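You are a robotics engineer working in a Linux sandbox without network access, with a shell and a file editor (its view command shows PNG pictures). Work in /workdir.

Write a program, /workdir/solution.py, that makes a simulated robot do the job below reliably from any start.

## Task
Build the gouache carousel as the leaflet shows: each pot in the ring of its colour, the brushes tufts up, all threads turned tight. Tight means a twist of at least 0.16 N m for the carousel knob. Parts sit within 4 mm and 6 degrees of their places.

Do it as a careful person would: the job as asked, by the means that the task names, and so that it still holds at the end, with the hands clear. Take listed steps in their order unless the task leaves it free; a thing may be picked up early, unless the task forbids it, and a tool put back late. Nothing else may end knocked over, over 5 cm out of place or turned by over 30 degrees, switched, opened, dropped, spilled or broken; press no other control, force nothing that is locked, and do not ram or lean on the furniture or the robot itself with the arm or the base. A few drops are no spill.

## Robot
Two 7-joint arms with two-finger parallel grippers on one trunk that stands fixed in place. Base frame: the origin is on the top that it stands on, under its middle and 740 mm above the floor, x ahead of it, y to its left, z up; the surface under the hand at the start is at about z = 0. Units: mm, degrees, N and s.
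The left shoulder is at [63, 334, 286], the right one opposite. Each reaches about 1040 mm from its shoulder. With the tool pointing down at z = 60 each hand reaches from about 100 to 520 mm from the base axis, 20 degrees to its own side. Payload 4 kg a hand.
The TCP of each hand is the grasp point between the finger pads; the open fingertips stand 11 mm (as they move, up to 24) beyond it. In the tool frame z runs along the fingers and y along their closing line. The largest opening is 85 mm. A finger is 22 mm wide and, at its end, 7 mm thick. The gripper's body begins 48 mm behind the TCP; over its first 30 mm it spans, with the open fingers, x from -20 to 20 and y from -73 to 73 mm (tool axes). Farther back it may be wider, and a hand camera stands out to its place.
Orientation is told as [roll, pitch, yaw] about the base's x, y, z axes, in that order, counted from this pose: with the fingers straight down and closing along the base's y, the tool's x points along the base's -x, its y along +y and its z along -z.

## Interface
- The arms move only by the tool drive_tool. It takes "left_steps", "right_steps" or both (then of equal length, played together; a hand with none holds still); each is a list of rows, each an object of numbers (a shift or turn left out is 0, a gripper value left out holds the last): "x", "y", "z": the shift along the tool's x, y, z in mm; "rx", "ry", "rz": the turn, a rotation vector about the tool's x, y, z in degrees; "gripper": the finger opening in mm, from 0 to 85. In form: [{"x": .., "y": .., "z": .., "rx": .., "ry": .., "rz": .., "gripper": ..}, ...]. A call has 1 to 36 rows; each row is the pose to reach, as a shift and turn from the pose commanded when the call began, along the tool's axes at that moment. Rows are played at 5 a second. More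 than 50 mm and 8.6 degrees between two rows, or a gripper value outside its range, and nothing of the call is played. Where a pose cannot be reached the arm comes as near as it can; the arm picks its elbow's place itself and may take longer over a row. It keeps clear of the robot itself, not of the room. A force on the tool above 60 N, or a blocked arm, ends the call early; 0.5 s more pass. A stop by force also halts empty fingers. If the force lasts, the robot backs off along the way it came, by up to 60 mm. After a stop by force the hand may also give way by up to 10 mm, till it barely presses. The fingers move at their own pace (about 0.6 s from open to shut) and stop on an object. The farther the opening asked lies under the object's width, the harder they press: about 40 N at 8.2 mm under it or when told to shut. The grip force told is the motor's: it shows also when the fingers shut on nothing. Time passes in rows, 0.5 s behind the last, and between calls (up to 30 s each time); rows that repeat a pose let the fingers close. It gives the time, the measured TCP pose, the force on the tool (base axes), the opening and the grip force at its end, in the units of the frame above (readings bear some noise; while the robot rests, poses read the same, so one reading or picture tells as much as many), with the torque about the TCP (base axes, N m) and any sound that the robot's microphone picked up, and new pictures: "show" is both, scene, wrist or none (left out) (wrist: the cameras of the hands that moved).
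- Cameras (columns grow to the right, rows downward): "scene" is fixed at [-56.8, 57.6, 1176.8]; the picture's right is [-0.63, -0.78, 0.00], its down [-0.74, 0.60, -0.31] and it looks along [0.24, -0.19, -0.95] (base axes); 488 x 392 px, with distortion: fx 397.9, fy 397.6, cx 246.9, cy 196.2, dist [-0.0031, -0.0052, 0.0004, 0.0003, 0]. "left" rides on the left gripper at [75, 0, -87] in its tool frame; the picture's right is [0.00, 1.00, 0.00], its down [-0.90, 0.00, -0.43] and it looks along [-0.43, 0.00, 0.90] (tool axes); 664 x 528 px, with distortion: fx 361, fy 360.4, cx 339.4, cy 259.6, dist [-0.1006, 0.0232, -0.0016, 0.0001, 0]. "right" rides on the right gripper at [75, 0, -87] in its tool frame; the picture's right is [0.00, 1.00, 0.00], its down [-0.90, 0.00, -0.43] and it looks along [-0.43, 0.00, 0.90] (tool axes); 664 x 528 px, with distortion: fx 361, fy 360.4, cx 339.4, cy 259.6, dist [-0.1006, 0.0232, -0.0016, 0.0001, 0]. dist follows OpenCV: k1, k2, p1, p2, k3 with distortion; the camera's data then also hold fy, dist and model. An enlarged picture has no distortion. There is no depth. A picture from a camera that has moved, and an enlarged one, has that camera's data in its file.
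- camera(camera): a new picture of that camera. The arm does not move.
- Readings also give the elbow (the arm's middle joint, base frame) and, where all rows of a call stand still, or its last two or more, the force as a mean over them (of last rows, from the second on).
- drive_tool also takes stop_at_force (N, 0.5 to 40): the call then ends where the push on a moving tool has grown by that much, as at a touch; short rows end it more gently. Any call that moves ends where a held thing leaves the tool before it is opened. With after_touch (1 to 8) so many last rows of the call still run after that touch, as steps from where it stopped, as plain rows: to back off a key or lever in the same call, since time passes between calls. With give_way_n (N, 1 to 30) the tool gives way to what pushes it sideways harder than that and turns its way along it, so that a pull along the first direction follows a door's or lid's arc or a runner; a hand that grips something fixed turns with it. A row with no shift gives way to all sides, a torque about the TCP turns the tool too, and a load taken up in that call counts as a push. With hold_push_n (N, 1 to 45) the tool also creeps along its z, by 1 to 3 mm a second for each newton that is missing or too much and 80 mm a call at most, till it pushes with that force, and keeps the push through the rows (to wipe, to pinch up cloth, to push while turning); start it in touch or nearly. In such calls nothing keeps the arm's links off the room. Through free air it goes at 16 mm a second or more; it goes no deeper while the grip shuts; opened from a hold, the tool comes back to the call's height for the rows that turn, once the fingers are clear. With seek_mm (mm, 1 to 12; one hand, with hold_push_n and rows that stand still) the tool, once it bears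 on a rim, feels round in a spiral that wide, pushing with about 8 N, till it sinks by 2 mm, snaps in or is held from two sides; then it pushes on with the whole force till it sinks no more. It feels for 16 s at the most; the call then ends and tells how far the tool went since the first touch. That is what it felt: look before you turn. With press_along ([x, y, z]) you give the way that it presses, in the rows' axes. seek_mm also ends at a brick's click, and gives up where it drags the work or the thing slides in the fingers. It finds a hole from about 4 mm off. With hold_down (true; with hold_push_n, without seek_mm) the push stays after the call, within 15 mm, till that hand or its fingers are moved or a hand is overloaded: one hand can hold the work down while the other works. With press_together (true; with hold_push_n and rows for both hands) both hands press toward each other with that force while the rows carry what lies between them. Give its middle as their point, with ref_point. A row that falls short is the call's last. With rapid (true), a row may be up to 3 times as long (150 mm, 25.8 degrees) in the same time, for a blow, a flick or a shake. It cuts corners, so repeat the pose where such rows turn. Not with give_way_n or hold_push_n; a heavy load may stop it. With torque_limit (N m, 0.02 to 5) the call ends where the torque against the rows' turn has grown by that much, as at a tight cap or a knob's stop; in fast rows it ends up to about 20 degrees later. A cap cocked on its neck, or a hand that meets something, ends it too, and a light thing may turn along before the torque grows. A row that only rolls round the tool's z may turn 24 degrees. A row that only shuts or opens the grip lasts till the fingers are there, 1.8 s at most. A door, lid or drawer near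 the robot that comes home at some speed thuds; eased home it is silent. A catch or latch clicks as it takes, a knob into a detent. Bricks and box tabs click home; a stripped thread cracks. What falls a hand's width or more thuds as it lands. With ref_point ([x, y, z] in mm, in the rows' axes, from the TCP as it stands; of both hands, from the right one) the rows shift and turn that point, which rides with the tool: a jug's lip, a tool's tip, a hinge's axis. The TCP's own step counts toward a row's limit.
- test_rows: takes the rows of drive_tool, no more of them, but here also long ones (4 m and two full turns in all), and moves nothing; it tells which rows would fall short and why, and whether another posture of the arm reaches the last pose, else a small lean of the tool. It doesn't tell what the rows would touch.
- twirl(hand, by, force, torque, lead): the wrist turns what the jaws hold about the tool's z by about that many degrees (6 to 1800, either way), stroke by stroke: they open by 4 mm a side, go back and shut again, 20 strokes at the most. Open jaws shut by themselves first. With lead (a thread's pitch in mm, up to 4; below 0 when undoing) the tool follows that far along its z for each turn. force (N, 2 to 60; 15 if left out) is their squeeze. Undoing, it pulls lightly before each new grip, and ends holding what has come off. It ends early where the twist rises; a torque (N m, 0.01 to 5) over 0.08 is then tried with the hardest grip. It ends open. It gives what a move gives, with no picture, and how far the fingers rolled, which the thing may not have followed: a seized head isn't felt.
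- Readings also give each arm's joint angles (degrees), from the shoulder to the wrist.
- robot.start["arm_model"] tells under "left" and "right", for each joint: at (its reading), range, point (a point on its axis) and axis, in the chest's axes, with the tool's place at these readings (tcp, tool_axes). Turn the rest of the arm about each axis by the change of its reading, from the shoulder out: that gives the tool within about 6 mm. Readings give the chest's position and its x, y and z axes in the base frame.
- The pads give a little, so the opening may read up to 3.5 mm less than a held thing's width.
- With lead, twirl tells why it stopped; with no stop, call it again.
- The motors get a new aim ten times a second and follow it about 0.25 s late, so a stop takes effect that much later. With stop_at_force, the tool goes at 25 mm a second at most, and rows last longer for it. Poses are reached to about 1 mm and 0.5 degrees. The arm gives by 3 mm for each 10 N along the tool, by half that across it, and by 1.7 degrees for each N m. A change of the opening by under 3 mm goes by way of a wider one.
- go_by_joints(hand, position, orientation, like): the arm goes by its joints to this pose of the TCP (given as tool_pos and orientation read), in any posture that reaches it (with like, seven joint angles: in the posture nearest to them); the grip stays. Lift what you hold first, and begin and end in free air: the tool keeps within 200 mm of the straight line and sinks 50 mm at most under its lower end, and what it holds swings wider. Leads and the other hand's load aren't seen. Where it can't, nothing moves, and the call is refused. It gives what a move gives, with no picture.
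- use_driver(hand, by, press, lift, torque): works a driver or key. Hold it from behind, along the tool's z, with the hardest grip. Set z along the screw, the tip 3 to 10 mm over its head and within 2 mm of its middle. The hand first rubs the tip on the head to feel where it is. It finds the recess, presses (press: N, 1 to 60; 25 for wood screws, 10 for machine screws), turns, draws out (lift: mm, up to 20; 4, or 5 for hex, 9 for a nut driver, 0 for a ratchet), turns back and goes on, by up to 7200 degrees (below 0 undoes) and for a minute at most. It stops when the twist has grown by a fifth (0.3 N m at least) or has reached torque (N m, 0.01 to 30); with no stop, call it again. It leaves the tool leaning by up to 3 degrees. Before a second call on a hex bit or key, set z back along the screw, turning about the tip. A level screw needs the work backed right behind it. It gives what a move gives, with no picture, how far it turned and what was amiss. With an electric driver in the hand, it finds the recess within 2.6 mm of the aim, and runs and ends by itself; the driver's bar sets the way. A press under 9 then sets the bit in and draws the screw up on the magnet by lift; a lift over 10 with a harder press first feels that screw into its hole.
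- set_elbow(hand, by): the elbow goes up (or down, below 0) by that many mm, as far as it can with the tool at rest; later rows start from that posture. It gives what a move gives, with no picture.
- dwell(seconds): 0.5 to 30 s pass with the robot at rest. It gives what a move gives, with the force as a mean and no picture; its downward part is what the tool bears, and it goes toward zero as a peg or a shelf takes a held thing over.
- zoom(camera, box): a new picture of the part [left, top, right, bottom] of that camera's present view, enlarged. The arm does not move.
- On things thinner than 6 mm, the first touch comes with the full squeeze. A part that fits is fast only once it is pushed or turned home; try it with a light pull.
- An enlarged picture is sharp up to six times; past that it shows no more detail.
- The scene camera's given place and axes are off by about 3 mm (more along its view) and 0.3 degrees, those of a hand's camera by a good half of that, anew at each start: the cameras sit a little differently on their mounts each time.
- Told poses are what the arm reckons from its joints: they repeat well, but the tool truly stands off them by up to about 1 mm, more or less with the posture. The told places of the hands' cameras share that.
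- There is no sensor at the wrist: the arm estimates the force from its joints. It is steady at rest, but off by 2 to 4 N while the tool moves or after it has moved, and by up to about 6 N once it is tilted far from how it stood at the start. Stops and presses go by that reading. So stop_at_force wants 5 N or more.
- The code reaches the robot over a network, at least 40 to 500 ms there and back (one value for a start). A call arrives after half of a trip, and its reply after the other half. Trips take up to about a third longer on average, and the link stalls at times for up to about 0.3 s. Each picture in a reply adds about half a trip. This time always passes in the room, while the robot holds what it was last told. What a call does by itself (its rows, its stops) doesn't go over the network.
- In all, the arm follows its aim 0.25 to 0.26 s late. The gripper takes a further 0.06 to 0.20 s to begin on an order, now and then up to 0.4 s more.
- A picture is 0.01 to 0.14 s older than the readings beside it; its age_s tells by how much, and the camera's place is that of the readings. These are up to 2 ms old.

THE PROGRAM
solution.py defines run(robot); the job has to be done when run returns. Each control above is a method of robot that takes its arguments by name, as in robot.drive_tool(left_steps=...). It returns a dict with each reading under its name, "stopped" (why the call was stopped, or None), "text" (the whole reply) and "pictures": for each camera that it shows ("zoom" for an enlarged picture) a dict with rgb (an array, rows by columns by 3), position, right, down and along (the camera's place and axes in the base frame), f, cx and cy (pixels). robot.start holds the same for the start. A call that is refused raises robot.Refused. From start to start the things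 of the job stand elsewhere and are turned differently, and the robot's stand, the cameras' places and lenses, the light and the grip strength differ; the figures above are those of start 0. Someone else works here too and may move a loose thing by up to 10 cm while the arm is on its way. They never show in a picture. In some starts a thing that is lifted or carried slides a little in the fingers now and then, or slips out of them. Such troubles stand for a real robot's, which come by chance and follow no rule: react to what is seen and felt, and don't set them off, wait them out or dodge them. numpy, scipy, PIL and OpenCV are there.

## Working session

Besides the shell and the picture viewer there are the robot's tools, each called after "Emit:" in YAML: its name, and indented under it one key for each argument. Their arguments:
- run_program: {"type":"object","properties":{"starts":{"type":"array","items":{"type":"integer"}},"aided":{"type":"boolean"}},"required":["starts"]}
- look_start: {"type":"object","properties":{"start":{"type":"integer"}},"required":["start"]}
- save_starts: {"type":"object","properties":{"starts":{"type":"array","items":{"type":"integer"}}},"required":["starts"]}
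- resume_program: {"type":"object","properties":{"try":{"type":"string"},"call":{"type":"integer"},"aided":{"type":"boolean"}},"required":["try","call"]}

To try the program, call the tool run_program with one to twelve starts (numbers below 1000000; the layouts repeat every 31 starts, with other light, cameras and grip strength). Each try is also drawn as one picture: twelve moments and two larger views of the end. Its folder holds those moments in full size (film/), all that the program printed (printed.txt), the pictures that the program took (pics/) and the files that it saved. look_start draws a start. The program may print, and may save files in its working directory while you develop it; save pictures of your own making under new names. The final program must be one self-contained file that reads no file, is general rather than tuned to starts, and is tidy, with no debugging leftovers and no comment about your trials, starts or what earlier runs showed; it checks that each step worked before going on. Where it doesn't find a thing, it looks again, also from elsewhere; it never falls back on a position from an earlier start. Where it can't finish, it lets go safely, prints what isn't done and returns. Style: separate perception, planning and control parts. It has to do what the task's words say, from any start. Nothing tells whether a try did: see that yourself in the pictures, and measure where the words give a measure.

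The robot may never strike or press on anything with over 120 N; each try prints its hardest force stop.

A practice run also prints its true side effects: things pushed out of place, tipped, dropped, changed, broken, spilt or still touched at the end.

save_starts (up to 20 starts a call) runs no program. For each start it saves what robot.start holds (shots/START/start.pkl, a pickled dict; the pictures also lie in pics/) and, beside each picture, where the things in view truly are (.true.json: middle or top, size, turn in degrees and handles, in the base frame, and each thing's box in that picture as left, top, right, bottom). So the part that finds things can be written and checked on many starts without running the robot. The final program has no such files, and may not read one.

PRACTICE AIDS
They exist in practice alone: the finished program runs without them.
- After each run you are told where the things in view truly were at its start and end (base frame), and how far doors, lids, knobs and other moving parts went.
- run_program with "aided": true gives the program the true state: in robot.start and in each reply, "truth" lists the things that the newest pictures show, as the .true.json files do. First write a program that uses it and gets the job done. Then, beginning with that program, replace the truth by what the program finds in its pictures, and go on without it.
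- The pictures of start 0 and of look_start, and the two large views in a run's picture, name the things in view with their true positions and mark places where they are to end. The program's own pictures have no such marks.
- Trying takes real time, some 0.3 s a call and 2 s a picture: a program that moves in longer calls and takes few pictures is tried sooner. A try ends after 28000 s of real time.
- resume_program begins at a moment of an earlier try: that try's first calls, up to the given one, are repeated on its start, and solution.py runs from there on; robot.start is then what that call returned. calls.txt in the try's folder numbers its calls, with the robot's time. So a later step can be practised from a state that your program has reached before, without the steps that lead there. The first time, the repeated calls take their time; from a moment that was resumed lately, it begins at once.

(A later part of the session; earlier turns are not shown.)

```bash
cd /workdir && sed -n 1,420p src/2_perception.py
```

```text
# =============================================================================
# Perception
# =============================================================================

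GAMMA = 2.2


class View:
    """One picture with its camera, and the pixels that the robot itself covers."""

    def __init__(self, picture, tool, mount, blockers):
        self.tool, self.pose = tool, tool @ mount
        self.focal = np.array([picture["f"], picture.get("fy", picture["f"])])
        self.centre = np.array([picture["cx"], picture["cy"]])
        self.dist = np.array(picture.get("dist", np.zeros(5)), float)
        self.rgb = cv2.GaussianBlur(np.asarray(picture["rgb"], np.float32), (0, 0), 0.7)
        self.tone = np.log(self.rgb + 0.25 * np.median(self.rgb) + 4)
        self.linear = cv2.GaussianBlur((np.float32(picture["rgb"]) / np.median(self.rgb + 1)) ** GAMMA, (0, 0), 0.7)
        self.size = np.array(self.rgb.shape[1::-1])
        grid = np.stack(np.meshgrid(*(np.arange(1.5, n, 4) for n in self.size)), -1)
        self.coarse_rays = self.rays(grid)
        self.range = np.full(grid.shape[:2], np.inf, np.float32)
        self.coarse_rgb = self.sample(self.rgb, grid)
        self.coarse_places = self.pose.p + self.coarse_rays * self.pose.p[2] / np.maximum(-self.coarse_rays[..., 2:], 1e-3)
        self.cover(blockers)
        self.find_table(self.coarse_places, self.coarse_rgb)

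    def find_table(self, places, colours):
        """Picks out the wood of the table, which tells the colour of the light."""
        red, green, blue = np.moveaxis(np.log(colours + 2), -1, 0)
        warmth = red - blue
        wooden = (self.clear & (np.abs(places[..., 0] - 320) < 360) & (np.abs(places[..., 1]) < 700)
                  & (np.abs(warmth - 0.6) < 0.4) & (np.abs(red - green - 0.38 * warmth) < 0.09) & (colours[..., 0] < 250))
        if wooden.sum() < 50:
            wooden = np.ones_like(wooden)
        wooden &= warmth > np.percentile(warmth[wooden], 60) - 0.2
        self.wood_places, self.wood_colours = places[wooden], colours[wooden]

    def light(self, point=None):
        """By how much each channel is brighter than in the model's light, near a point or overall."""
        colours = self.wood_colours
        if point is not None:
            distance = np.linalg.norm(self.wood_places[:, :2] - point[:2], axis=1)
            colours = colours[distance < max(75, np.percentile(distance, 3))]
        return np.median(colours, 0) / WOOD

    def cover(self, balls):
        """Notes the pixels in which these balls (x, y, z, radius) lie, and how far off they are."""
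        to = balls[:, :3] - self.pose.p
        tangent2 = (to ** 2).sum(1) - balls[:, 3] ** 2
        ahead = (to @ self.pose.axis > 0) & (tangent2 > 400)
        cones = (to[ahead] / np.sqrt(tangent2[ahead, None])).astype(np.float32)
        near = np.float32(np.linalg.norm(to, axis=1) - balls[:, 3])[ahead]
        ranges = np.where(self.coarse_rays.astype(np.float32) @ cones.T < 1, np.inf, near)
        self.range = np.minimum(self.range, ranges.min(-1, initial=np.inf))

    @property
    def clear(self):
        return np.isinf(self.range)

    def rays(self, pixels):
        lens = np.array([[self.focal[0], 0, self.centre[0]], [0, self.focal[1], self.centre[1]], [0, 0, 1]])
        flat = cv2.undistortPoints(np.reshape(pixels, (-1, 1, 2)).astype(float), lens, self.dist)
        flat = flat.reshape(np.shape(pixels))
        return unit(np.concatenate([flat, np.ones_like(flat[..., :1])], -1)) @ self.pose.R.T

    def project(self, points):
        """Pixels of the points; those behind or far beside the camera land outside the picture."""
        local = (points - self.pose.p) @ self.pose.R
        x, y = (local[..., i] / np.maximum(local[..., 2], 1.0) for i in (0, 1))
        r2 = np.minimum(x * x + y * y, 3.0)
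        k1, k2, p1, p2, k3 = self.dist
        gain = 1 + r2 * (k1 + r2 * (k2 + r2 * k3))
        bent = np.stack([x * gain + 2 * p1 * x * y + p2 * (r2 + 2 * x * x),
                         y * gain + 2 * p2 * x * y + p1 * (r2 + 2 * y * y)], -1)
        return np.where(((local[..., 2] > 1) & (r2 < 3))[..., None], bent * self.focal + self.centre, -999.0)

    def shows(self, pixels, distance=np.inf):
        """Which of the pixels lie in the picture and are not covered within this distance."""
        inside = ((pixels > 1) & (pixels < self.size - 2)).all(-1)
        column, row = (np.clip(pixels[..., i], 0, self.size[i] - 1).astype(int) // 4 for i in (0, 1))
        return inside & (self.range[row, column] >= distance)

    def covers(self, points):
        """How well the picture shows each of the points, from 0 to 1."""
        return self.shows(self.project(points)) * np.clip(steepness(self, points) / 0.25, 0, 1)

    def sample(self, image, pixels):
        maps = np.reshape(pixels, (-1, pixels.shape[-2], 2)).astype(np.float32)
        return cv2.remap(image, maps, None, cv2.INTER_LINEAR, borderMode=cv2.BORDER_REPLICATE).reshape(
            pixels.shape[:-1] + image.shape[2:])

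    def colours(self, points):
        """The colours at those of the points that the picture shows."""
        pixels = self.project(np.reshape(points, (-1, 3)))
        return self.sample(self.rgb, pixels)[self.shows(pixels)]


class Sheet:
    """A level grid over the table, on which pictures are laid out as seen from straight above."""

    def __init__(self, low, high, step):
        self.step = step
        self.xs, self.ys = (np.arange(a, b, step) for a, b in zip(low, high))
        self.points = np.stack([*np.meshgrid(self.xs, self.ys, indexing="ij"),
                                np.zeros((len(self.xs), len(self.ys)))], -1).astype(np.float32)

    def lay(self, view, image, level):
        """The image on the plane at that level, and where the picture shows the plane."""
        pixels = view.project(self.points + level * UP)
        return view.sample(image, pixels), view.shows(pixels)

    def peaks(self, score, least, apart):
        """Places (x, y, 0) and values of the score's local maxima, best first."""
        width = 2 * int(apart / self.step) + 1
        top = (score >= cv2.dilate(score, np.ones((width, width), np.uint8))) & (score > least)
        order = np.argsort(-score[top])
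        return self.points[top][order].astype(float), score[top][order]


def steepness(view, points):
    """How much a view counts at these points: less from afar and at a slant."""
    to = view.pose.p - points
    distance = np.linalg.norm(to, axis=-1)
    return (np.maximum(to[..., 2], 0) / distance) ** 4 * 300 / np.maximum(distance, 200)


def roundness(views, sheet, level, radius):
    """For each cell, the share of a circle round it that runs along edges in the pictures."""
    reach = int(radius / sheet.step) + 4
    offset = np.arange(-reach, reach + 1)[:, None] + 1j * np.arange(-reach, reach + 1)
    ring = np.exp(-0.5 * ((np.abs(offset) - radius / sheet.step) / 0.7) ** 2)
    ring /= ring.sum()
    phase = np.exp(2j * np.angle(offset))
    total, weight = 0.0, 0.02
    for view in views:
        tone, shown = sheet.lay(view, view.tone, level)
        shown = cv2.erode(shown.astype(np.float32), np.ones((3, 3)))
        gx, gy = (cv2.Sobel(tone, cv2.CV_32F, *order) / 8 for order in ((0, 1), (1, 0)))
        xx, yy, xy = ((a * b).sum(-1) for a, b in ((gx, gx), (gy, gy), (gx, gy)))
        gain = shown / (xx + yy + 0.04 ** 2)
        along = sum(cv2.filter2D(field * gain, -1, ring * part, borderType=cv2.BORDER_CONSTANT)
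                    for field, part in ((xx - yy, phase.real), (2 * xy, phase.imag)))
        share = cv2.filter2D(shown, -1, ring, borderType=cv2.BORDER_CONSTANT)
        counts = steepness(view, sheet.points + level * UP) * np.clip(2.5 * share - 1.5, 0, 1)
        total = total + counts * along / np.maximum(share, 0.5)
        weight = weight + counts
    return (total / weight).astype(np.float32)


def outline(kind, eye):
    """Points on the edges of a part that the eye (in the part's frame) can see, and their tangents."""
    points, tangents = [], []
    for x, y, radius, z, sort in CIRCLES[kind]:
        count = int(np.clip(2.4 * radius, 16, 150))
        out = heading(np.arange(count) * 360.0 / count)
        on = np.array([x, y, z]) + radius * out
        facing, above = (out * unit(eye - on)).sum(1), eye[2] > z
        seen = {"rim": (facing < 0.5) == above if above else facing > 0.05,
                "top": facing < 0.03 if above else facing > 0.05,
                "skirt": (facing > 0) == above,
                "foot": facing > 0.2 if above else facing < 0,
                "sole": facing > 0.7 if above else facing < 0,
                "crown": (facing > 0.7) != above if abs(eye[2] - z) < 0.6 * math.hypot(*eye[:2]) else facing > 1,
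                "band": facing > 0.2, "mouth": (facing > -0.03) & above}[sort]
        points.append(on[seen])
        tangents.append(np.cross(UP, out[seen]))
    aside = math.hypot(eye[0], eye[1])
    for r0, z0, r1, z1 in WALLS.get(kind, ()):
        if aside > max(1.5 * r0, 0.3 * abs(eye[2] - z0)):
            for out in heading(azimuth(eye) + np.array([-1, 1]) * math.degrees(math.acos(r0 / aside))):
                a, b = r0 * out + z0 * UP, r1 * out + z1 * UP
                points.append(np.linspace(a, b, 2 + int((z1 - z0) / 2.5)))
                tangents.append(np.broadcast_to(unit(b - a), points[-1].shape))
    points, tangents = np.vstack(points), np.vstack(tangents)
    shown = knob_edges(points, eye) if kind == "knob" and eye[2] > KNOB_HEIGHT else np.s_[:]
    return points[shown], tangents[shown]


def knob_edges(points, eye):
    """Which points of the knob's outline stand out from above, where its head and its neck overlap in part."""
    level = np.where(points[:, 2] < KNOB_NECK, KNOB_NECK, 0.0)
    crossing = points + (eye - points) * ((level - points[:, 2]) / (eye[2] - points[:, 2]))[:, None]
    return (points[:, 2] > KNOB_NECK) | (np.hypot(*crossing[:, :2].T) > np.where(level > 0, 18.7, 12.8))


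def screened(points, eye, things, owner=None):
    """Which of the points a part hides from the eye. The points' owner hides none that lie in it."""
    out = np.zeros(len(points), bool)
    for thing in things:
        back = thing.pose.inverse()
        x, y, radius, low, high = np.array(SOLIDS[thing.kind], float).T
        local = back.apply(points)
        ray = back.apply(eye) - local
        dx, dy, z = local[:, :1] - x, local[:, 1:2] - y, local[:, 2:]
        climb = np.where(np.abs(ray[:, 2:]) < 1e-6, 1e-6, ray[:, 2:])
        enter, leave = np.sort([(low - z) / climb, (high - z) / climb], 0).clip(0, 1)
        nearest = -(dx * ray[:, :1] + dy * ray[:, 1:2]) / np.maximum((ray[:, :2] ** 2).sum(1), 1e-6)[:, None]
        share = np.clip(nearest, enter, leave)
        crosses = (leave > enter) & (np.hypot(dx + share * ray[:, :1], dy + share * ray[:, 1:2]) < radius + 1)
        sunk = high - 2.5 if thing is not owner else low - 1.5
        inside = (np.hypot(dx, dy) < radius + 1.5) & (z > sunk) & (z < high + 1.5)
        out |= (crosses & ~inside).any(1)
    return out


def match_edges(view, thing, others, reach):
    """Looks for the picture's edges up to reach mm from the thing's outline.

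    Gives the outline's points, how each moves across its edge in the picture (pixels for
    each mm), how far off the edge lies (pixels) and how clear it is (0 to 1)."""
    eye = view.pose.p
    points, tangents = outline(thing.kind, thing.pose.inverse().apply(eye))
    points, tangents = thing.pose.apply(points), tangents @ thing.pose.R.T
    pixels = view.project(points)
    normals = unit(view.project(points + 0.1 * tangents) - pixels)[:, ::-1] * [1, -1]
    scale = view.focal[0] / np.linalg.norm(thing.middle - eye)
    window = max(reach * scale, 1.5)
    steps = np.arange(-math.ceil(2 * window) - 2, math.ceil(2 * window) + 3) / 2
    lines = pixels[:, None] + steps[:, None] * normals[:, None]
    keep = view.shows(lines[:, [0, len(steps) // 2, -1]], np.linalg.norm(points - eye, axis=1)[:, None] + 60).all(1)
    keep &= ~screened(points, eye, [thing, *others], thing)
    points, pixels, normals, lines = points[keep], pixels[keep], normals[keep], lines[keep]
    if not len(points):
        return points, points, np.zeros(0), np.zeros(0)
    profile = view.sample(view.linear, lines)
    slope, contrast = (np.linalg.norm(a[:, 2:] - a[:, :-2], axis=2) for a in (profile, profile ** (0.5 / GAMMA)))
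    peak = (slope[:, 1:-1] >= slope[:, 2:]) & (slope[:, 1:-1] >= slope[:, :-2])
    merit = peak * contrast[:, 1:-1] ** 2 / (contrast[:, 1:-1] ** 2 + 0.03 ** 2)
    best = (merit * np.exp(-0.5 * (steps[2:-2] / window) ** 2)).argmax(1)
    rows = np.arange(len(points))
    before, at, after = (slope[rows, best + i] for i in range(3))
    offsets = steps[2:-2][best] + 0.25 * (after - before) / np.maximum(2 * at - before - after, abs(after - before) + 1e-9)
    rates = np.stack([((view.project(points + 0.1 * e) - pixels) * normals).sum(1) / 0.1 for e in np.eye(3)], 1)
    return points, rates, offsets, merit[rows, best]


def fit(views, thing, spread, axes=np.eye(3), others=(), reaches=(4, 2.5, 1.2, 0.8), mount_spread=None):
    """Moves the thing's pose onto the edges in the views; gives the share of its outline that is borne out.

    The spread tells how far it may be off: shifts along the axes, then turns about them.
    With mount_spread the camera's own place on the hand is corrected too."""
    spread = np.r_[spread, np.zeros(6) if mount_spread is None else mount_spread] * np.tile(np.repeat([1, np.pi / 180], 3), 2)
    moved, support = np.zeros(12), 0.0
    for reach in reaches:
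        rows, offsets, clarity, slack = [], [], [], []
        pivot = thing.middle
        for view in views:
            points, rates, offset, clear = match_edges(view, thing, others, reach)
            camera = view.pose
            rows.append(np.hstack([rates @ axes, np.cross(points - pivot, rates) @ axes,
                                   -rates @ camera.R, -np.cross(points - camera.p, rates) @ camera.R]) * spread)
            offsets.append(offset)
            clarity.append(clear)
            slack.append(np.maximum(0.5, 0.3 * reach * np.linalg.norm(rates, axis=1)))
        rows, offsets, clarity, slack = (np.concatenate(a) for a in (rows, offsets, clarity, slack))
        if len(rows) < 12:
            return 0.0
        step = np.zeros(12)
        for ease in (3, 2, 1, 1, 1):
            weights = clarity / (1 + ((offsets - rows @ step) / (ease * slack)) ** 2) ** 2 / (2 * slack) ** 2
            step = np.linalg.solve((rows.T * weights) @ rows + np.eye(12), (rows.T * weights) @ offsets - moved)
        moved += step
        support = np.mean(clarity * (np.abs(offsets - rows @ step) < 2 * slack))
        shift, twist, camera_shift, camera_twist = (step * spread).reshape(4, 3)
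        R = Rotation.from_rotvec(axes @ twist).as_matrix()
        thing.pose = Pose(pivot + axes @ shift + R @ (thing.pose.p - pivot), R @ thing.pose.R)
        for view in views:
            view.pose = view.pose @ Pose(camera_shift, Rotation.from_rotvec(camera_twist).as_matrix())
    return support


def disc(inner, outer, count=40):
    """Points spread evenly over a level ring or disc round the origin."""
    share = (np.arange(count) + 0.5) / count
    return np.sqrt(inner ** 2 + (outer ** 2 - inner ** 2) * share)[:, None] * heading(np.arange(count) * 137.508)


def paint_misfit(colours, name, shade=0.11, matt=20):
    """How badly each colour fits a paint, allowing for glare and for so much more or less light."""
    glare = np.array([0, 0.004, 0.01, 0.02, 0.035, 0.055, 0.08, 0.12, 0.18, 0.28])
    expected = np.log(np.power(PAINTS[name], GAMMA) + glare[:, None] * np.power(PAINTS["white"], GAMMA)) / GAMMA
    off = np.log(np.asarray(colours) + 1)[..., None, :] - expected
    weights = np.exp(2 * expected) / (np.exp(2 * expected) + 70.0 ** 2)
    brighter = (off * weights).sum(-1) / weights.sum(-1)
    tint = ((off - brighter[..., None]) ** 2 * weights).sum(-1)
    return (tint / 0.045 ** 2 + 3 * np.log1p((brighter / shade) ** 2 / 3) + matt * glare).min(-1)


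def colour_misfits(views, points, names, shade=0.11):
    """How badly the colour at these points fits each of the paints, over all views that show them."""
    total, weight = np.full(len(names), 1e-2), 1e-4
    for view in views:
        colours = view.colours(points)
        if len(colours) > 0.7 * len(points):
            middle = points.mean(0)
            colour, counts = np.median(colours, 0) / view.light(middle), steepness(view, middle)
            total += counts * np.minimum([paint_misfit(colour, name, shade) for name in names], 40)
            weight += counts
    return total / weight


def find_furniture(views):
    """The far wall's x, the left wall's y and the leaflet's (front, right, left), from where the wood ends."""
    sheet = Sheet((0, -800), (900, 1000), 5.0)
    wood, weight = 0.0, 1e-6
    for view in views:
        colours, shown = sheet.lay(view, view.rgb, 0.0)
        colours = colours / view.light() / WOOD + 0.02
        counts = shown * steepness(view, sheet.points)
        wood = wood + counts * np.clip(1.25 + np.log(colours[..., 0] / colours[..., 2]) / 0.25, 0, 1)
        weight = weight + counts
    wood, seen = wood / weight, weight > 0.003

    def drop(axis):
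        """How much more wood lies just before each cell than just beyond it."""
        before, beyond = (sum(np.roll(wood, sign * k, axis) for k in range(1, 6)) / 5 for sign in (1, -1))
        return (before - beyond) * np.roll(seen, 5, axis) * np.roll(seen, -5, axis)

    ahead, span = drop(0), int(LEAFLET_WIDTH / sheet.step)
    edge = cv2.blur(ahead, (span, 1), borderType=cv2.BORDER_CONSTANT) * (sheet.xs > 300)[:, None]
    if edge.max() < 0.35:
        raise Trouble("the leaflet was not seen")
    nearest = np.argmax(edge.max(1) > 0.6 * edge.max())
    i, j = np.unravel_index(edge[:nearest + 8].argmax(), edge.shape)
    front, right, left = sheet.xs[i], sheet.ys[j] - LEAFLET_WIDTH / 2, sheet.ys[j] + LEAFLET_WIDTH / 2
    far = np.where(sheet.xs > front + LEAFLET_DEPTH, ahead[:, sheet.ys > left].sum(1), 0)
    side = np.where(sheet.ys > left + 2 * WHEEL_RADIUS, drop(1)[sheet.xs > 150].sum(0), 0)
    return sheet.xs[far.argmax()], sheet.ys[side.argmax()], (front, right - 15, left + 15)


def wheel_turn(views, centre):
    """How a level wheel with its foot at centre is turned, by the colours of its rings."""
    angles = np.arange(0, 360, 2.0)
    band = disc(18, 20.5, 24) + 19 * UP
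    misfit = np.zeros((len(RING_COLOURS), len(angles)))
    for view in views:
        pixels = view.project(centre + 106 * heading(angles)[:, None] + band)
        colours, shown = view.sample(view.rgb, pixels) / view.light(centre), view.shows(pixels)
        for i, name in enumerate(RING_COLOURS):
            merit = np.exp(-paint_misfit(colours, name, 0.25) / 10)
            misfit[i] -= steepness(view, centre) * np.roll((shown * merit).mean(1), -15 * i)
    return angles[misfit.sum(0).argmin()]


def brush_guesses(views, sheet, level):
    """Poses of brushes that lie level at this height, best first: a green handle, then a brown tuft."""
    green, brown, weight = 0.0, 0.0, 0.01
    for view in views:
        colours, shown = sheet.lay(view, view.rgb, level)
        r, g, b = np.moveaxis(np.log(colours / view.light() + 3), -1, 0)
        counts = shown * steepness(view, sheet.points)
        green = green + counts * np.clip((g - r - 0.05) / 0.25, 0, 1) * np.clip((g - b + 0.05) / 0.1, 0, 1)
        brown = brown + counts * np.clip((r - g - 0.28) / 0.2, 0, 1)
        weight = weight + counts
    green, brown = (np.float32(a / weight) for a in (green, brown))
    cells = np.argwhere(green > 0.35)[:8000]
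    if not len(cells):
        return []

    def mean(image, angle, stations, sides=(0,)):
        offsets = [(s - BRUSH_HANDLE / 2) * heading(angle) + t * heading(angle + 90) for s in stations for t in sides]
        spots = (cells[:, None] + np.array(offsets)[:, :2] / sheet.step)[..., ::-1]
        return cv2.remap(image, np.float32(spots), None, cv2.INTER_LINEAR).mean(1)

    angles, handle = np.arange(0, 360, 2.0), np.linspace(2, BRUSH_HANDLE - 2, 20)
    scores = np.array([mean(green, a, handle, (-1.5, 1.5)) - mean(green, a, handle[::2], (-10, 10))
                       - 0.3 * mean(green, a, (-10, -4, 130, 136)) + 0.25 * mean(brown, a, (155, 160, 165, 170))
                       for a in angles])
    guesses = []
    for i in np.argsort(-scores.max(0)):
        centre, axis = sheet.points[tuple(cells[i])] + level * UP, heading(angles[scores[:, i].argmax()])
        if scores[:, i].max() > 0.45 and all(np.linalg.norm(np.cross(centre - g.p, g.axis)) > 12 for g in guesses):
            guesses.append(Pose(centre - BRUSH_HANDLE / 2 * axis, swing(UP, axis)))
    return guesses


def over_rack(views, pose):
    """Whether the white plate of the rack, rather than wood, lies under a brush."""
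    for side in (-1, 1):
        strip = [pose.p * [1, 1, 0] + s * pose.axis + side * t * np.cross(UP, pose.axis) + RACK_PLATE * UP
                 for s in range(45, 110, 8) for t in (12, 16)]
        colours = np.vstack([view.colours(np.array(strip)) / view.light() / WOOD for view in views])
        if len(colours) > 10 and np.median(colours[:, 2] / (colours[:, 0] + 0.01)) > 1.28:
            return True
    return False


def fit_on_table(views, thing, others=()):
    """Fits a thing that rests on a level surface: it can only have slid or turned about the vertical."""
    turns = thing.kind == "wheel" or not thing.upright
    return fit(views, thing, [5, 5, 0, 0, 0, 4 * turns], others=others)


def brush_slide(view, pose):
    """Roughly how far a held brush has slid towards its foot, by where its handle's green shows on its axis."""
    stations, slides = np.arange(-110.0, BRUSH_LENGTH + 30), np.arange(-20.0, 100.0)
    pixels = view.project(pose.apply(stations[:, None] * UP))
    colours = view.sample(view.rgb, pixels) / view.light()
    red, green, _ = np.log(colours + 8).T
    greenness = np.clip((green - red) / 0.15, -1, 1) * np.minimum(colours.max(1) / 60, 1) * view.shows(pixels, 0.0)
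    on_handle = np.abs(stations + slides[:, None] - BRUSH_HANDLE / 2) < BRUSH_HANDLE / 2
    return slides[(on_handle @ greenness - 0.05 * np.abs(slides)).argmax()]


def fit_in_hand(view, thing, hold):
    """The held thing's pose in the hand, which may have slid or turned between the pads, and whether that is sure."""
    held = view.tool @ hold
    far_slide = brush_slide(view, held) if thing.kind == "brush" else 0.0
    if far_slide > 27:
        return hold @ Pose(-(far_slide + 20) * UP), False
    spins = (0, 3, -3, 6, -6, 10, -10, 14, -14) if thing.kind == "wheel" else (0,)
    spread = {"wheel": [3, 1, 4, 1, 4, 3], "knob": [0.8, 0.5, 4, 0.3, 1, 0.3],
              "brush": [3, 0.5, 4, 0.3, 0.7, 0.3]}.get(thing.kind, [3, 0.5, 4, 0.3, 1.3, 0.3])
    best = (0.0, hold)
    for slide, spin in itertools.product((0, 4, 8, 13, 18), spins):
        guess = thing.at(Pose(held.p - slide * UP, held.R @ turn(UP, spin)))
        support = fit([view], guess, spread, view.tool.R, reaches=(4, 2.5, 1.5, 0.8, 0.5, 0.4))
        if support > best[0] + 0.05:
            best = (support, view.tool.inverse() @ guess.pose)
```

```bash
cd /workdir && sed -n 420,802p src/2_perception.py
```

```text
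            best = (support, view.tool.inverse() @ guess.pose)
        if support > 0.7:
            break
    return (best[1], True) if best[0] > 0.3 else (hold, False)


def likeness(colours):
    """How well each colour fits each paint, from 0 to 1, whether that is lit from above or by the table."""
    levels, index = np.unique(np.round(np.log(colours.reshape(-1, 3) + 8) / 0.04), axis=0, return_inverse=True)
    colours = np.maximum(np.exp(0.04 * levels) - 8, 0)
    lights = [(level * (WOOD / WOOD[1]) ** bounce, cost) for level, bounce, cost in ((1, 0, 0), (0.75, 0.25, 0.5), (0.6, 0.5, 3))]
    misfits = [paint_misfit(colours, name, 0.5, 90) if name == "wood" else
               np.min([paint_misfit(colours / light, name, 0.2) + cost for light, cost in lights], 0) for name in PAINT_NAMES]
    return np.exp(-np.float32(misfits).T / 10)[index.ravel()]


class Clues:
    """For each paint, where a view shows it though nothing known accounts for it (1), or shows something else (-1)."""

    def __init__(self, view, world, but):
        self.view = view
        likes = likeness(view.coarse_rgb / view.light()).reshape(*view.clear.shape, -1)
        self.depth = np.float32(np.linalg.norm(view.coarse_places - view.pose.p, axis=-1))
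        judged = world.on_table(view.coarse_places, 6.0)
        accounted = likes[..., PAINT_NAMES.index("wood")]
        for thing in world.known(but):
            points, _, _, paints, shapes = skin(thing.kind, thing.paint, 2.5)
            points = thing.pose.apply(points)
            for shape in np.unique(shapes):
                depth = self.depth_of(points[shapes == shape])
                covered = cv2.dilate(np.uint8(depth < 1e4), np.ones((3, 3), np.uint8)) > 0
                accounted = np.maximum(accounted, covered * likes[..., np.unique(paints[shapes == shape])].max(-1))
                self.depth, judged = np.minimum(self.depth, depth), judged | covered
        self.evidence = (likes - accounted[..., None]) * (judged & view.clear)[..., None]

    def cells(self, points):
        """The coarse cells in which the points show, and whether they lie in the picture at all."""
        pixels = self.view.project(points)
        column, row = (np.clip(pixels[..., i], 0, self.view.size[i] - 1).astype(int) // 4 for i in (0, 1))
        return row, column, ((pixels >= 0) & (pixels < self.view.size)).all(-1)

    def depth_of(self, points):
        row, column, inside = self.cells(points)
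        depth = np.full(self.depth.shape, 1e4, np.float32)
        np.minimum.at(depth, (row[inside], column[inside]), np.linalg.norm(points[inside] - self.view.pose.p, axis=1))
        return cv2.morphologyEx(depth, cv2.MORPH_OPEN, np.ones((3, 3), np.uint8))

    def in_view(self, points):
        """The cells of the points, and whether nothing known hides them."""
        row, column, inside = self.cells(points)
        return row, column, inside & (np.linalg.norm(points - self.view.pose.p, axis=-1) < self.depth[row, column] + 6)

    def traces(self, thing):
        """Where any paint of the thing shows unaccounted for."""
        return self.evidence[..., np.unique(skin(thing.kind, thing.paint, 2.5).paints)].max(-1)

    def suspects(self, thing):
        """Places at which the thing may be, likeliest first."""
        size = 3.0 if thing.kind == "brush" else 0.6 * thing.radius
        own = self.evidence[..., PAINT_NAMES.index(thing.paint)]
        width = size * self.view.focal[0] / 4 / np.median(self.depth)
        traces, own = (cv2.GaussianBlur(np.float32(np.maximum(image, 0)), (0, 0), width) for image in (self.traces(thing), own))
        score = np.sqrt(traces * np.maximum(own, 0.03))
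        rows, columns = np.nonzero((score >= cv2.dilate(score, np.ones((15, 15), np.uint8))) & (score > 0.1))
        order = np.argsort(-score[rows, columns])
        rows, columns = rows[order], columns[order]
        return self.view.pose.p + self.view.coarse_rays[rows, columns] * (self.depth[rows, columns, None] - min(thing.radius, 20))


def resemblance(clues, thing, poses):
    """How far the clues bear the thing out at each of a stack of poses, from -1 to 1."""
    points, normals, areas, paints, _ = skin(thing.kind, thing.paint, {"wheel": 14.0, "base": 12.0}.get(thing.kind, 5.0))
    points, normals = poses.apply(points), normals @ np.swapaxes(poses.R, -1, -2)
    total, seen = 0.0, 0.0
    for clue in clues:
        row, column, shown = clue.in_view(points)
        facing = areas * np.maximum((normals * unit(clue.view.pose.p - points)).sum(-1), 0)
        total += (facing * shown * clue.evidence[row, column, paints]).sum(-1)
        seen += facing.sum(-1)
    return total / seen - 0.04 * np.maximum(-points[..., 2].min(-1) - 1, 0)


def likely_poses(clues, thing, place):
    """Poses near the place that fit the clues, best first, from a random search that starts where they agree."""
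    random = np.random.default_rng(0)
    reach = max(thing.radius, thing.height * 0.8) + 35
    spots = random.uniform([*(place[:2] - reach), 0], [*(place[:2] + reach), max(place[2], 40) + 70], (300000, 3))
    agreement = 0.0
    for clue in clues:
        row, column, shown = clue.in_view(spots)
        agreement += shown * clue.traces(thing)[row, column]
    spots = spots[np.argsort(-agreement)[:max(30, (agreement > 0.6 * agreement.max()).sum())]]
    first, second = random.choice(spots, (2, 1500))
    if thing.kind in ("wheel", "base"):
        axes = unit(UP + random.normal(0, 0.15, first.shape))
        middles = spots.mean(0) + random.normal(0, 12, first.shape)
    else:
        axes = unit(first - second + random.normal(0, 1, first.shape))
        middles = (first + second) / 2 + axes * random.normal(0, thing.height / 6, (len(axes), 1))
    across = unit(np.cross(axes, random.normal(0, 1, axes.shape)))
    turns = np.stack([across, np.cross(axes, across), axes], -1)

    def poses(middles, turns):
        return Pose(middles - thing.height / 2 * turns[..., 2], turns)

    scores = resemblance(clues, thing, poses(middles, turns))
    lever = math.hypot(thing.radius, thing.height / 2) * 0.6
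    for count, step in zip((40,) * 6 + (20,) * 8, np.geomspace(7, 0.8, 14)):
        best = np.argsort(-scores)[:count]
        middles, turns, scores = middles[best], turns[best], scores[best]
        steps = step * random.uniform(0.2, 1, (count, 20, 1))
        new_middles = middles[:, None] + steps * random.normal(0, 1, (count, 20, 3))
        new_turns = Rotation.from_rotvec((steps / lever * random.normal(0, 1, (count, 20, 3))).reshape(-1, 3)).as_matrix()
        new_turns = new_turns.reshape(count, 20, 3, 3) @ turns[:, None]
        new_middles[:, :2], new_turns[:, :2] = middles[:, None], turns[:, None] @ turn(X, [0, 180])
        new_scores = resemblance(clues, thing, poses(new_middles, new_turns))
        best = np.arange(count), new_scores.argmax(1)
        middles, turns, scores = new_middles[best], new_turns[best], new_scores[best]
    chosen = []
    for i in np.argsort(-scores):
        if all(np.linalg.norm(middles[i] - middles[j]) + lever * np.linalg.norm(turns[i, :, 2] - turns[j, :, 2]) > 4 for j in chosen):
            chosen.append(i)
    return [poses(middles[i], turns[i] @ flip) for i in chosen[:4] for flip in turn(X, [0, 180])]


class World:
    """What is known of the parts, kept up to date from pictures."""

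    # For each kind that stands: the height and radius of its top edge, and where its colour shows.
    TOPS = {"pot": (40.0, 17.0, disc(0, 11)), "cup": (40.0, 20.5, disc(0, 14)),
            "knob": (32.0, 18.3, disc(0, 10) + 4 * UP), "bearing": (10.0, 27.0, disc(11, 22)),
            "base": (12.0, BASE_RADIUS, disc(30, 65))}

    def __init__(self):
        self.base, self.rack = Thing("base"), Thing("rack", "brush rack")
        self.bearing = Thing("bearing", "bearing ring", ["on the base"])
        self.wheel = Thing("wheel", "wheel", ["on the bearing"])
        self.knob = Thing("knob", "knob", ["on the thread"])
        self.cups = [Thing("cup", "rinsing cup", CUP_SEATS) for _ in CUP_SEATS]
        self.pots = [Thing("pot", f"{colour} pot", [colour], colour) for colour in POT_ORDER]
        self.brushes = [Thing("brush", "brush", TUBES) for _ in TUBES]
        self.parts = [self.base, self.bearing, self.wheel, self.knob, *self.cups, *self.pots, *self.brushes]
        self.things = self.parts + [self.rack]
        self.table = np.array([[-80.0, -800.0], [760.0, 850.0]])

    def known(self, but=None):
        return [thing for thing in self.things if thing.pose is not None and thing is not but]

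    def on_table(self, place, margin=0.0):
        return (place[..., :2] > self.table[0] + margin).all(-1) & (place[..., :2] < self.table[1] - margin).all(-1)

    def seat_pose(self, seat):
        """Where the foot of a part is when it sits in this seat."""
        if seat in SEATS:
            return Pose(self.wheel.pose.apply(SEATS[seat][0] + WHEEL_FLOOR * UP))
        return Pose(self.base.pose.p + SPINDLE_SEATS[seat] * UP)

    def free_seats(self, thing):
        """The seats that the thing could go into now."""
        below = self.base if thing in (self.bearing, self.wheel) else self.wheel
        if below.pose is None or (below is self.wheel and below.seat is None):
            return []
        return [seat for seat in thing.seats if all(part.seat != seat for part in self.parts)]

    def reseat(self):
        """Lets the parts that are built in follow the base and the wheel."""
        for thing in self.parts:
            if thing.seat is not None and thing is not self.wheel:
                thing.pose = self.seat_pose(thing.seat)

    def shows(self, views, thing):
        """Whether one of the views has a good sight of the place where the thing should be."""
        if thing.kind == "brush":
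            points = thing.pose.apply(np.linspace(0, BRUSH_HANDLE, 20)[:, None] * UP)
        elif thing.upright:
            points = thing.pose.apply(disc(thing.radius, thing.radius) + SOLIDS[thing.kind][0][4] * UP)
        else:
            points = thing.middle + disc(0, thing.radius + 5)
        others = self.known(but=thing)
        return any(steepness(view, thing.middle) > 0.15
                   and np.mean(view.shows(view.project(points)) & ~screened(points, view.pose.p, others)) > 0.9
                   for view in views)

    def update(self, views, centre=None, span=300.0):
        """Checks the loose parts against the views and notes new ones; one that should show and does not is lost."""
        low, high = self.table if centre is None else np.clip([centre[:2] - span, centre[:2] + span], *self.table)
        sheet = Sheet(low - 30, high + 30, 2.0)
        loose = [thing for thing in self.parts if thing.seat is None and not thing.lost]
        if self.bearing.seat is not None:
            loose.remove(self.base)
        expected = [thing for thing in loose if thing.pose is not None and self.shows(views, thing)
                    and (thing.middle[:2] > low).all() and (thing.middle[:2] < high).all()]
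        standing = [thing for thing in loose if thing.pose is None or thing.standing]
        found = self.find_wheel(views, sheet) if self.wheel.pose is None and self.wheel in loose else []
        for kinds in (["base"], ["pot", "cup", "knob", "bearing"]):
            found += self.find_standing(views, sheet, [thing for thing in standing if thing.kind in kinds])
        found += self.find_brushes(views, sheet)
        for thing in expected:
            if thing.kind not in self.TOPS or not thing.standing or thing not in found and thing.kind != "pot":
                if self.still_there(views, thing):
                    found.append(thing)
            if thing not in found:
                thing.lose()
        return found

    def find_wheel(self, views, sheet):
        wheel = self.wheel
        for place in sheet.peaks(roundness(views, sheet, WHEEL_FLOOR, WHEEL_RADIUS), 0.3, 60)[0][:3]:
            guess = wheel.at(Pose(place, turn(UP, wheel_turn(views, place))))
            if fit_on_table(views, guess) > 0.4:
                wheel.pose = guess.pose
                return [wheel]
        return []

    def still_there(self, views, thing):
        """Whether the views show a thing about where it was, and if so puts its pose right."""
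        starts = [thing.pose, *(thing.pose.shifted(by) for by in 4 * heading(np.arange(0, 360, 60.0)))]
        if thing is self.wheel:
            starts[1:1] = [thing.pose @ Pose(0 * UP, turn(UP, angle)) for angle in (-3, 3, -6, 6)]
        support, pose = 0.45, None
        for guess in map(thing.at, starts):
            merit = fit_on_table(views, guess, self.known(but=thing))
            if merit > support:
                support, pose = merit + 0.05, guess.pose
            if merit > 0.7:
                break
        if pose is not None:
            thing.pose = pose
            self.follow_rack(thing)
        return pose is not None

    def follow_rack(self, brush):
        """Puts the rack's pose right by that of a brush that lies in one of its slots."""
        if brush.kind == "brush" and self.rack.pose is not None:
            along, across, level = self.rack.pose.inverse().apply(brush.pose.p)
            slot = RACK_PITCH * np.clip(round(across / RACK_PITCH), -1, 1)
            if np.abs([along, across - slot, level - BRUSH_ON_RACK]).max() < 8 and angle_between(brush.pose.axis, self.rack.pose.R[:, 0]) < 5:
                self.rack.pose = Pose(brush.pose.p * [1, 1, 0], turn(UP, azimuth(brush.pose.axis))) @ Pose(-slot * Y)

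    def find_standing(self, views, sheet, sought):
        """Matches round top edges and their colours with the parts sought, surest match first."""
        matches = []
        large = [thing for thing in (self.wheel, self.base) if thing.pose is not None and thing not in sought]
        for kind in sorted({thing.kind for thing in sought}):
            things = [thing for thing in sought if thing.kind == kind]
            level, radius, patch = self.TOPS[kind]
            for place, score in zip(*sheet.peaks(roundness(views, sheet, level, radius), 0.42, 20)):
                if not self.on_table(place) or any(
                        np.hypot(*(place - thing.pose.p)[:2]) < thing.radius + 5 for thing in large):
                    continue
                misfits = colour_misfits(views, place + level * UP + patch, [thing.paint for thing in things],
                                         0.3 if kind in ("cup", "base") else 0.11)
                for thing, misfit in zip(things, misfits):
                    cost = misfit + 30 * max(0.8 - score, 0)
                    if thing.pose is not None:
                        cost += -6 if np.linalg.norm(place - thing.pose.p) < 8 else 100
                    matches.append((cost, thing, place))
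        found = []
        for cost, thing, place in sorted(matches, key=lambda match: match[0]):
            if cost > 17 or thing in found or any(
                    np.linalg.norm(place - other.pose.p) < 0.8 * (thing.radius + other.radius) for other in found):
                continue
            guess = thing.at(Pose(place))
            if fit_on_table(views, guess, self.known(but=thing)) < (0.3 if thing.pose is None else 0.2):
                continue
            if thing.pose is None or self.shows(views, thing):
                thing.pose = guess.pose
            found.append(thing)
        return found

    def find_brushes(self, views, sheet):
        """Finds the brushes that have not been seen yet, and by them their rack."""
        missing, found = [brush for brush in self.brushes if brush.pose is None and not brush.lost], []
        for level in (BRUSH_ON_RACK, BRUSH_RADIUS):
            for pose in brush_guesses(views, sheet, level)[:6] if missing else ():
                guess = Thing("brush", pose=pose)
                if (missing and over_rack(views, pose) == (level == BRUSH_ON_RACK) and fit_on_table(views, guess) > 0.3
                        and all(np.linalg.norm(guess.middle - other.middle) > 25 for other in self.known(but=self.rack))):
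                    found.append(missing.pop())
                    found[-1].pose = guess.pose
        racked = [brush for brush in self.brushes if brush.pose is not None and abs(brush.pose.p[2] - BRUSH_ON_RACK) < 1]
        if found and racked:
            self.rack.pose = Pose(np.mean([brush.pose.p for brush in racked], 0) * [1, 1, 0],
                                  turn(UP, azimuth(sum(brush.pose.axis for brush in racked))))
        return found

    def recognise(self, clues, thing, place):
        """The likeliest pose of a thing near the place, its merit by colours and edges, and its lead over unlike poses."""
        seats = [self.seat_pose(seat) for seat in self.free_seats(thing) if thing is not self.wheel]
        views, others, results = [clue.view for clue in clues], self.known(but=thing), []
        poses = likely_poses(clues, thing, place)
        levelled = [thing.at(pose).squared() for pose in poses[:4]]
        poses += [guess.pose.raised(-guess.lowest) for guess in levelled if guess.lowest < 15]
        for pose in poses + [seat for seat in seats if np.linalg.norm(seat.p - place) < 80]:
            guess = thing.at(pose)
            support = fit(views, guess, [3, 3, 3, 6, 6, 6], others=others, reaches=(4, 2.5, 1.5, 1.2, 0.8, 0.6))
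            results.append((min(resemblance(clues, guess, guess.pose) + support, 2.4 * support), guess.pose))
        merit, pose = max(results, key=lambda result: result[0])
        unlike = [worth for worth, other in results if 40 < angle_between(other.axis, pose.axis) < (140 if thing is self.bearing else 181)]
        return pose, merit, merit - max(unlike, default=0.0)

    def accept(self, clues, thing, pose):
        """Notes a recognised part; a pot is taken for the one whose colour it shows best."""
        if thing.kind == "pot":
            thing = max((pot for pot in self.pots if pot.seat is None),
                        key=lambda pot: resemblance(clues, pot, pose) + 0.12 * (pot.pose is None))
        thing.pose = pose
        self.settle(thing)

    def settle(self, thing):
        """Takes a part that is all but in a seat, or all but squarely on the table, to be just so."""
        if thing.kind == "bearing" and thing.pose.axis[2] < 0:
            thing.pose = thing.flipped().pose
        slant, square = angle_between(thing.pose.axis, UP), thing.squared()
        if angle_between(thing.pose.axis, square.pose.axis) < (2 if thing.kind in ("brush", "wheel") else 6) and abs(square.lowest) < 3:
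            thing.pose = square.pose.raised(-square.lowest)
        for seat in self.free_seats(thing):
            off = thing.pose.p - self.seat_pose(seat).p
            if thing is not self.knob and slant < 4 and np.hypot(*off[:2]) < 5 and -5 < off[2] < 3:
                thing.seat = seat
                self.reseat()

    def refine(self, view, thing, whole):
        """Pins down a thing that a hand is about to take; whole, all round it is looked over too."""
        known = self.known()
        found = self.update([view], thing.middle, 160.0) if whole else []
        if thing not in found and (thing.pose is None or not self.still_there([view], thing)):
            thing.lose()
        for other in known:
            if other.lost:
                raise Trouble(f"the {other.name} is not where it was")

    def rings_shown(self, view):
        """How many of the wheel's coloured rings the view has a good sight of."""
        rings = self.wheel.pose.apply(np.array([SEATS[colour][0] + 19 * UP for colour in RING_COLOURS]))
        return np.sum(view.covers(rings) > 0.3)

    def track(self, view, carried=()):
        """Follows the carousel: its base or, once that is on, its wheel, which is free to turn."""
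        body, level = (self.wheel, WHEEL_LEVEL) if self.wheel.seat is not None else (self.base, 0.0)
        others = self.known(but=body) + list(carried)
        if len(match_edges(view, body, others, 4)[0]) < 30:
            return

        def places():
            yield body.pose.p * [1, 1, 0]
            sheet = Sheet(body.pose.p[:2] - 280, body.pose.p[:2] + 280, 2.0)
            yield from sheet.peaks(roundness([view], sheet, level + SOLIDS[body.kind][0][4], body.radius), 0.3, 60)[0][:2]

        for place in places():
            angles = [azimuth(body.pose.R[:, 0])]
            if body is self.wheel and self.rings_shown(view) > 2:
                angles.append(wheel_turn([view], place + level * UP))
                if angle_between(*heading(np.array(angles))) > 8:
                    del angles[0]
            for angle in angles:
                guess = body.at(Pose(place + level * UP, turn(UP, angle)))
                spread = [3, 3, 0.7, 0.3, 0.3, 3] if body is self.wheel else [3, 3, 0.5, 0, 0, 0]
                if fit([view], guess, spread, others=others, reaches=(4, 2.5, 1.2, 0.8, 0.5)) > 0.4:
                    self.base.pose = Pose(guess.pose.p - level * UP)
                    body.pose = guess.pose
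                    self.reseat()
                    return
        raise Trouble("the carousel was not seen clearly")

    def knob_on_spindle(self, view):
        """Whether the view shows the knob on the spindle, however far it is turned down."""
        return any(fit([view], self.knob.at(self.knob.pose.raised(rise)), [1, 1, 3, 2, 2, 0]) > 0.42 for rise in (0, 4, 8))

    def looks_seated(self, view, thing):
        """Whether the view shows a built-in part where it belongs, and the right way up."""
        guess = thing.at(thing.pose)
        play = 3.0 if thing.kind == "brush" else 1.0
        support = fit([view], guess, [0.7 * play, 0.7 * play, 3, play, play, 0], others=self.known(but=thing),
                      reaches=(2 + play, 1 + play, 2, 1.2, 0.8))
        off = guess.pose.p - thing.pose.p
        if support < 0.42 or np.hypot(*off[:2]) > 2 + 2 * play or not -3 - play < off[2] < 2.2:
            return False
        if thing.kind == "brush":
            return support > 0.55
        clues = [Clues(view, self, thing)]
        upright, inverted = (resemblance(clues, thing, pose) for pose in (guess.pose, guess.flipped().pose))
        return upright > max(inverted - 0.1, -0.15)
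```

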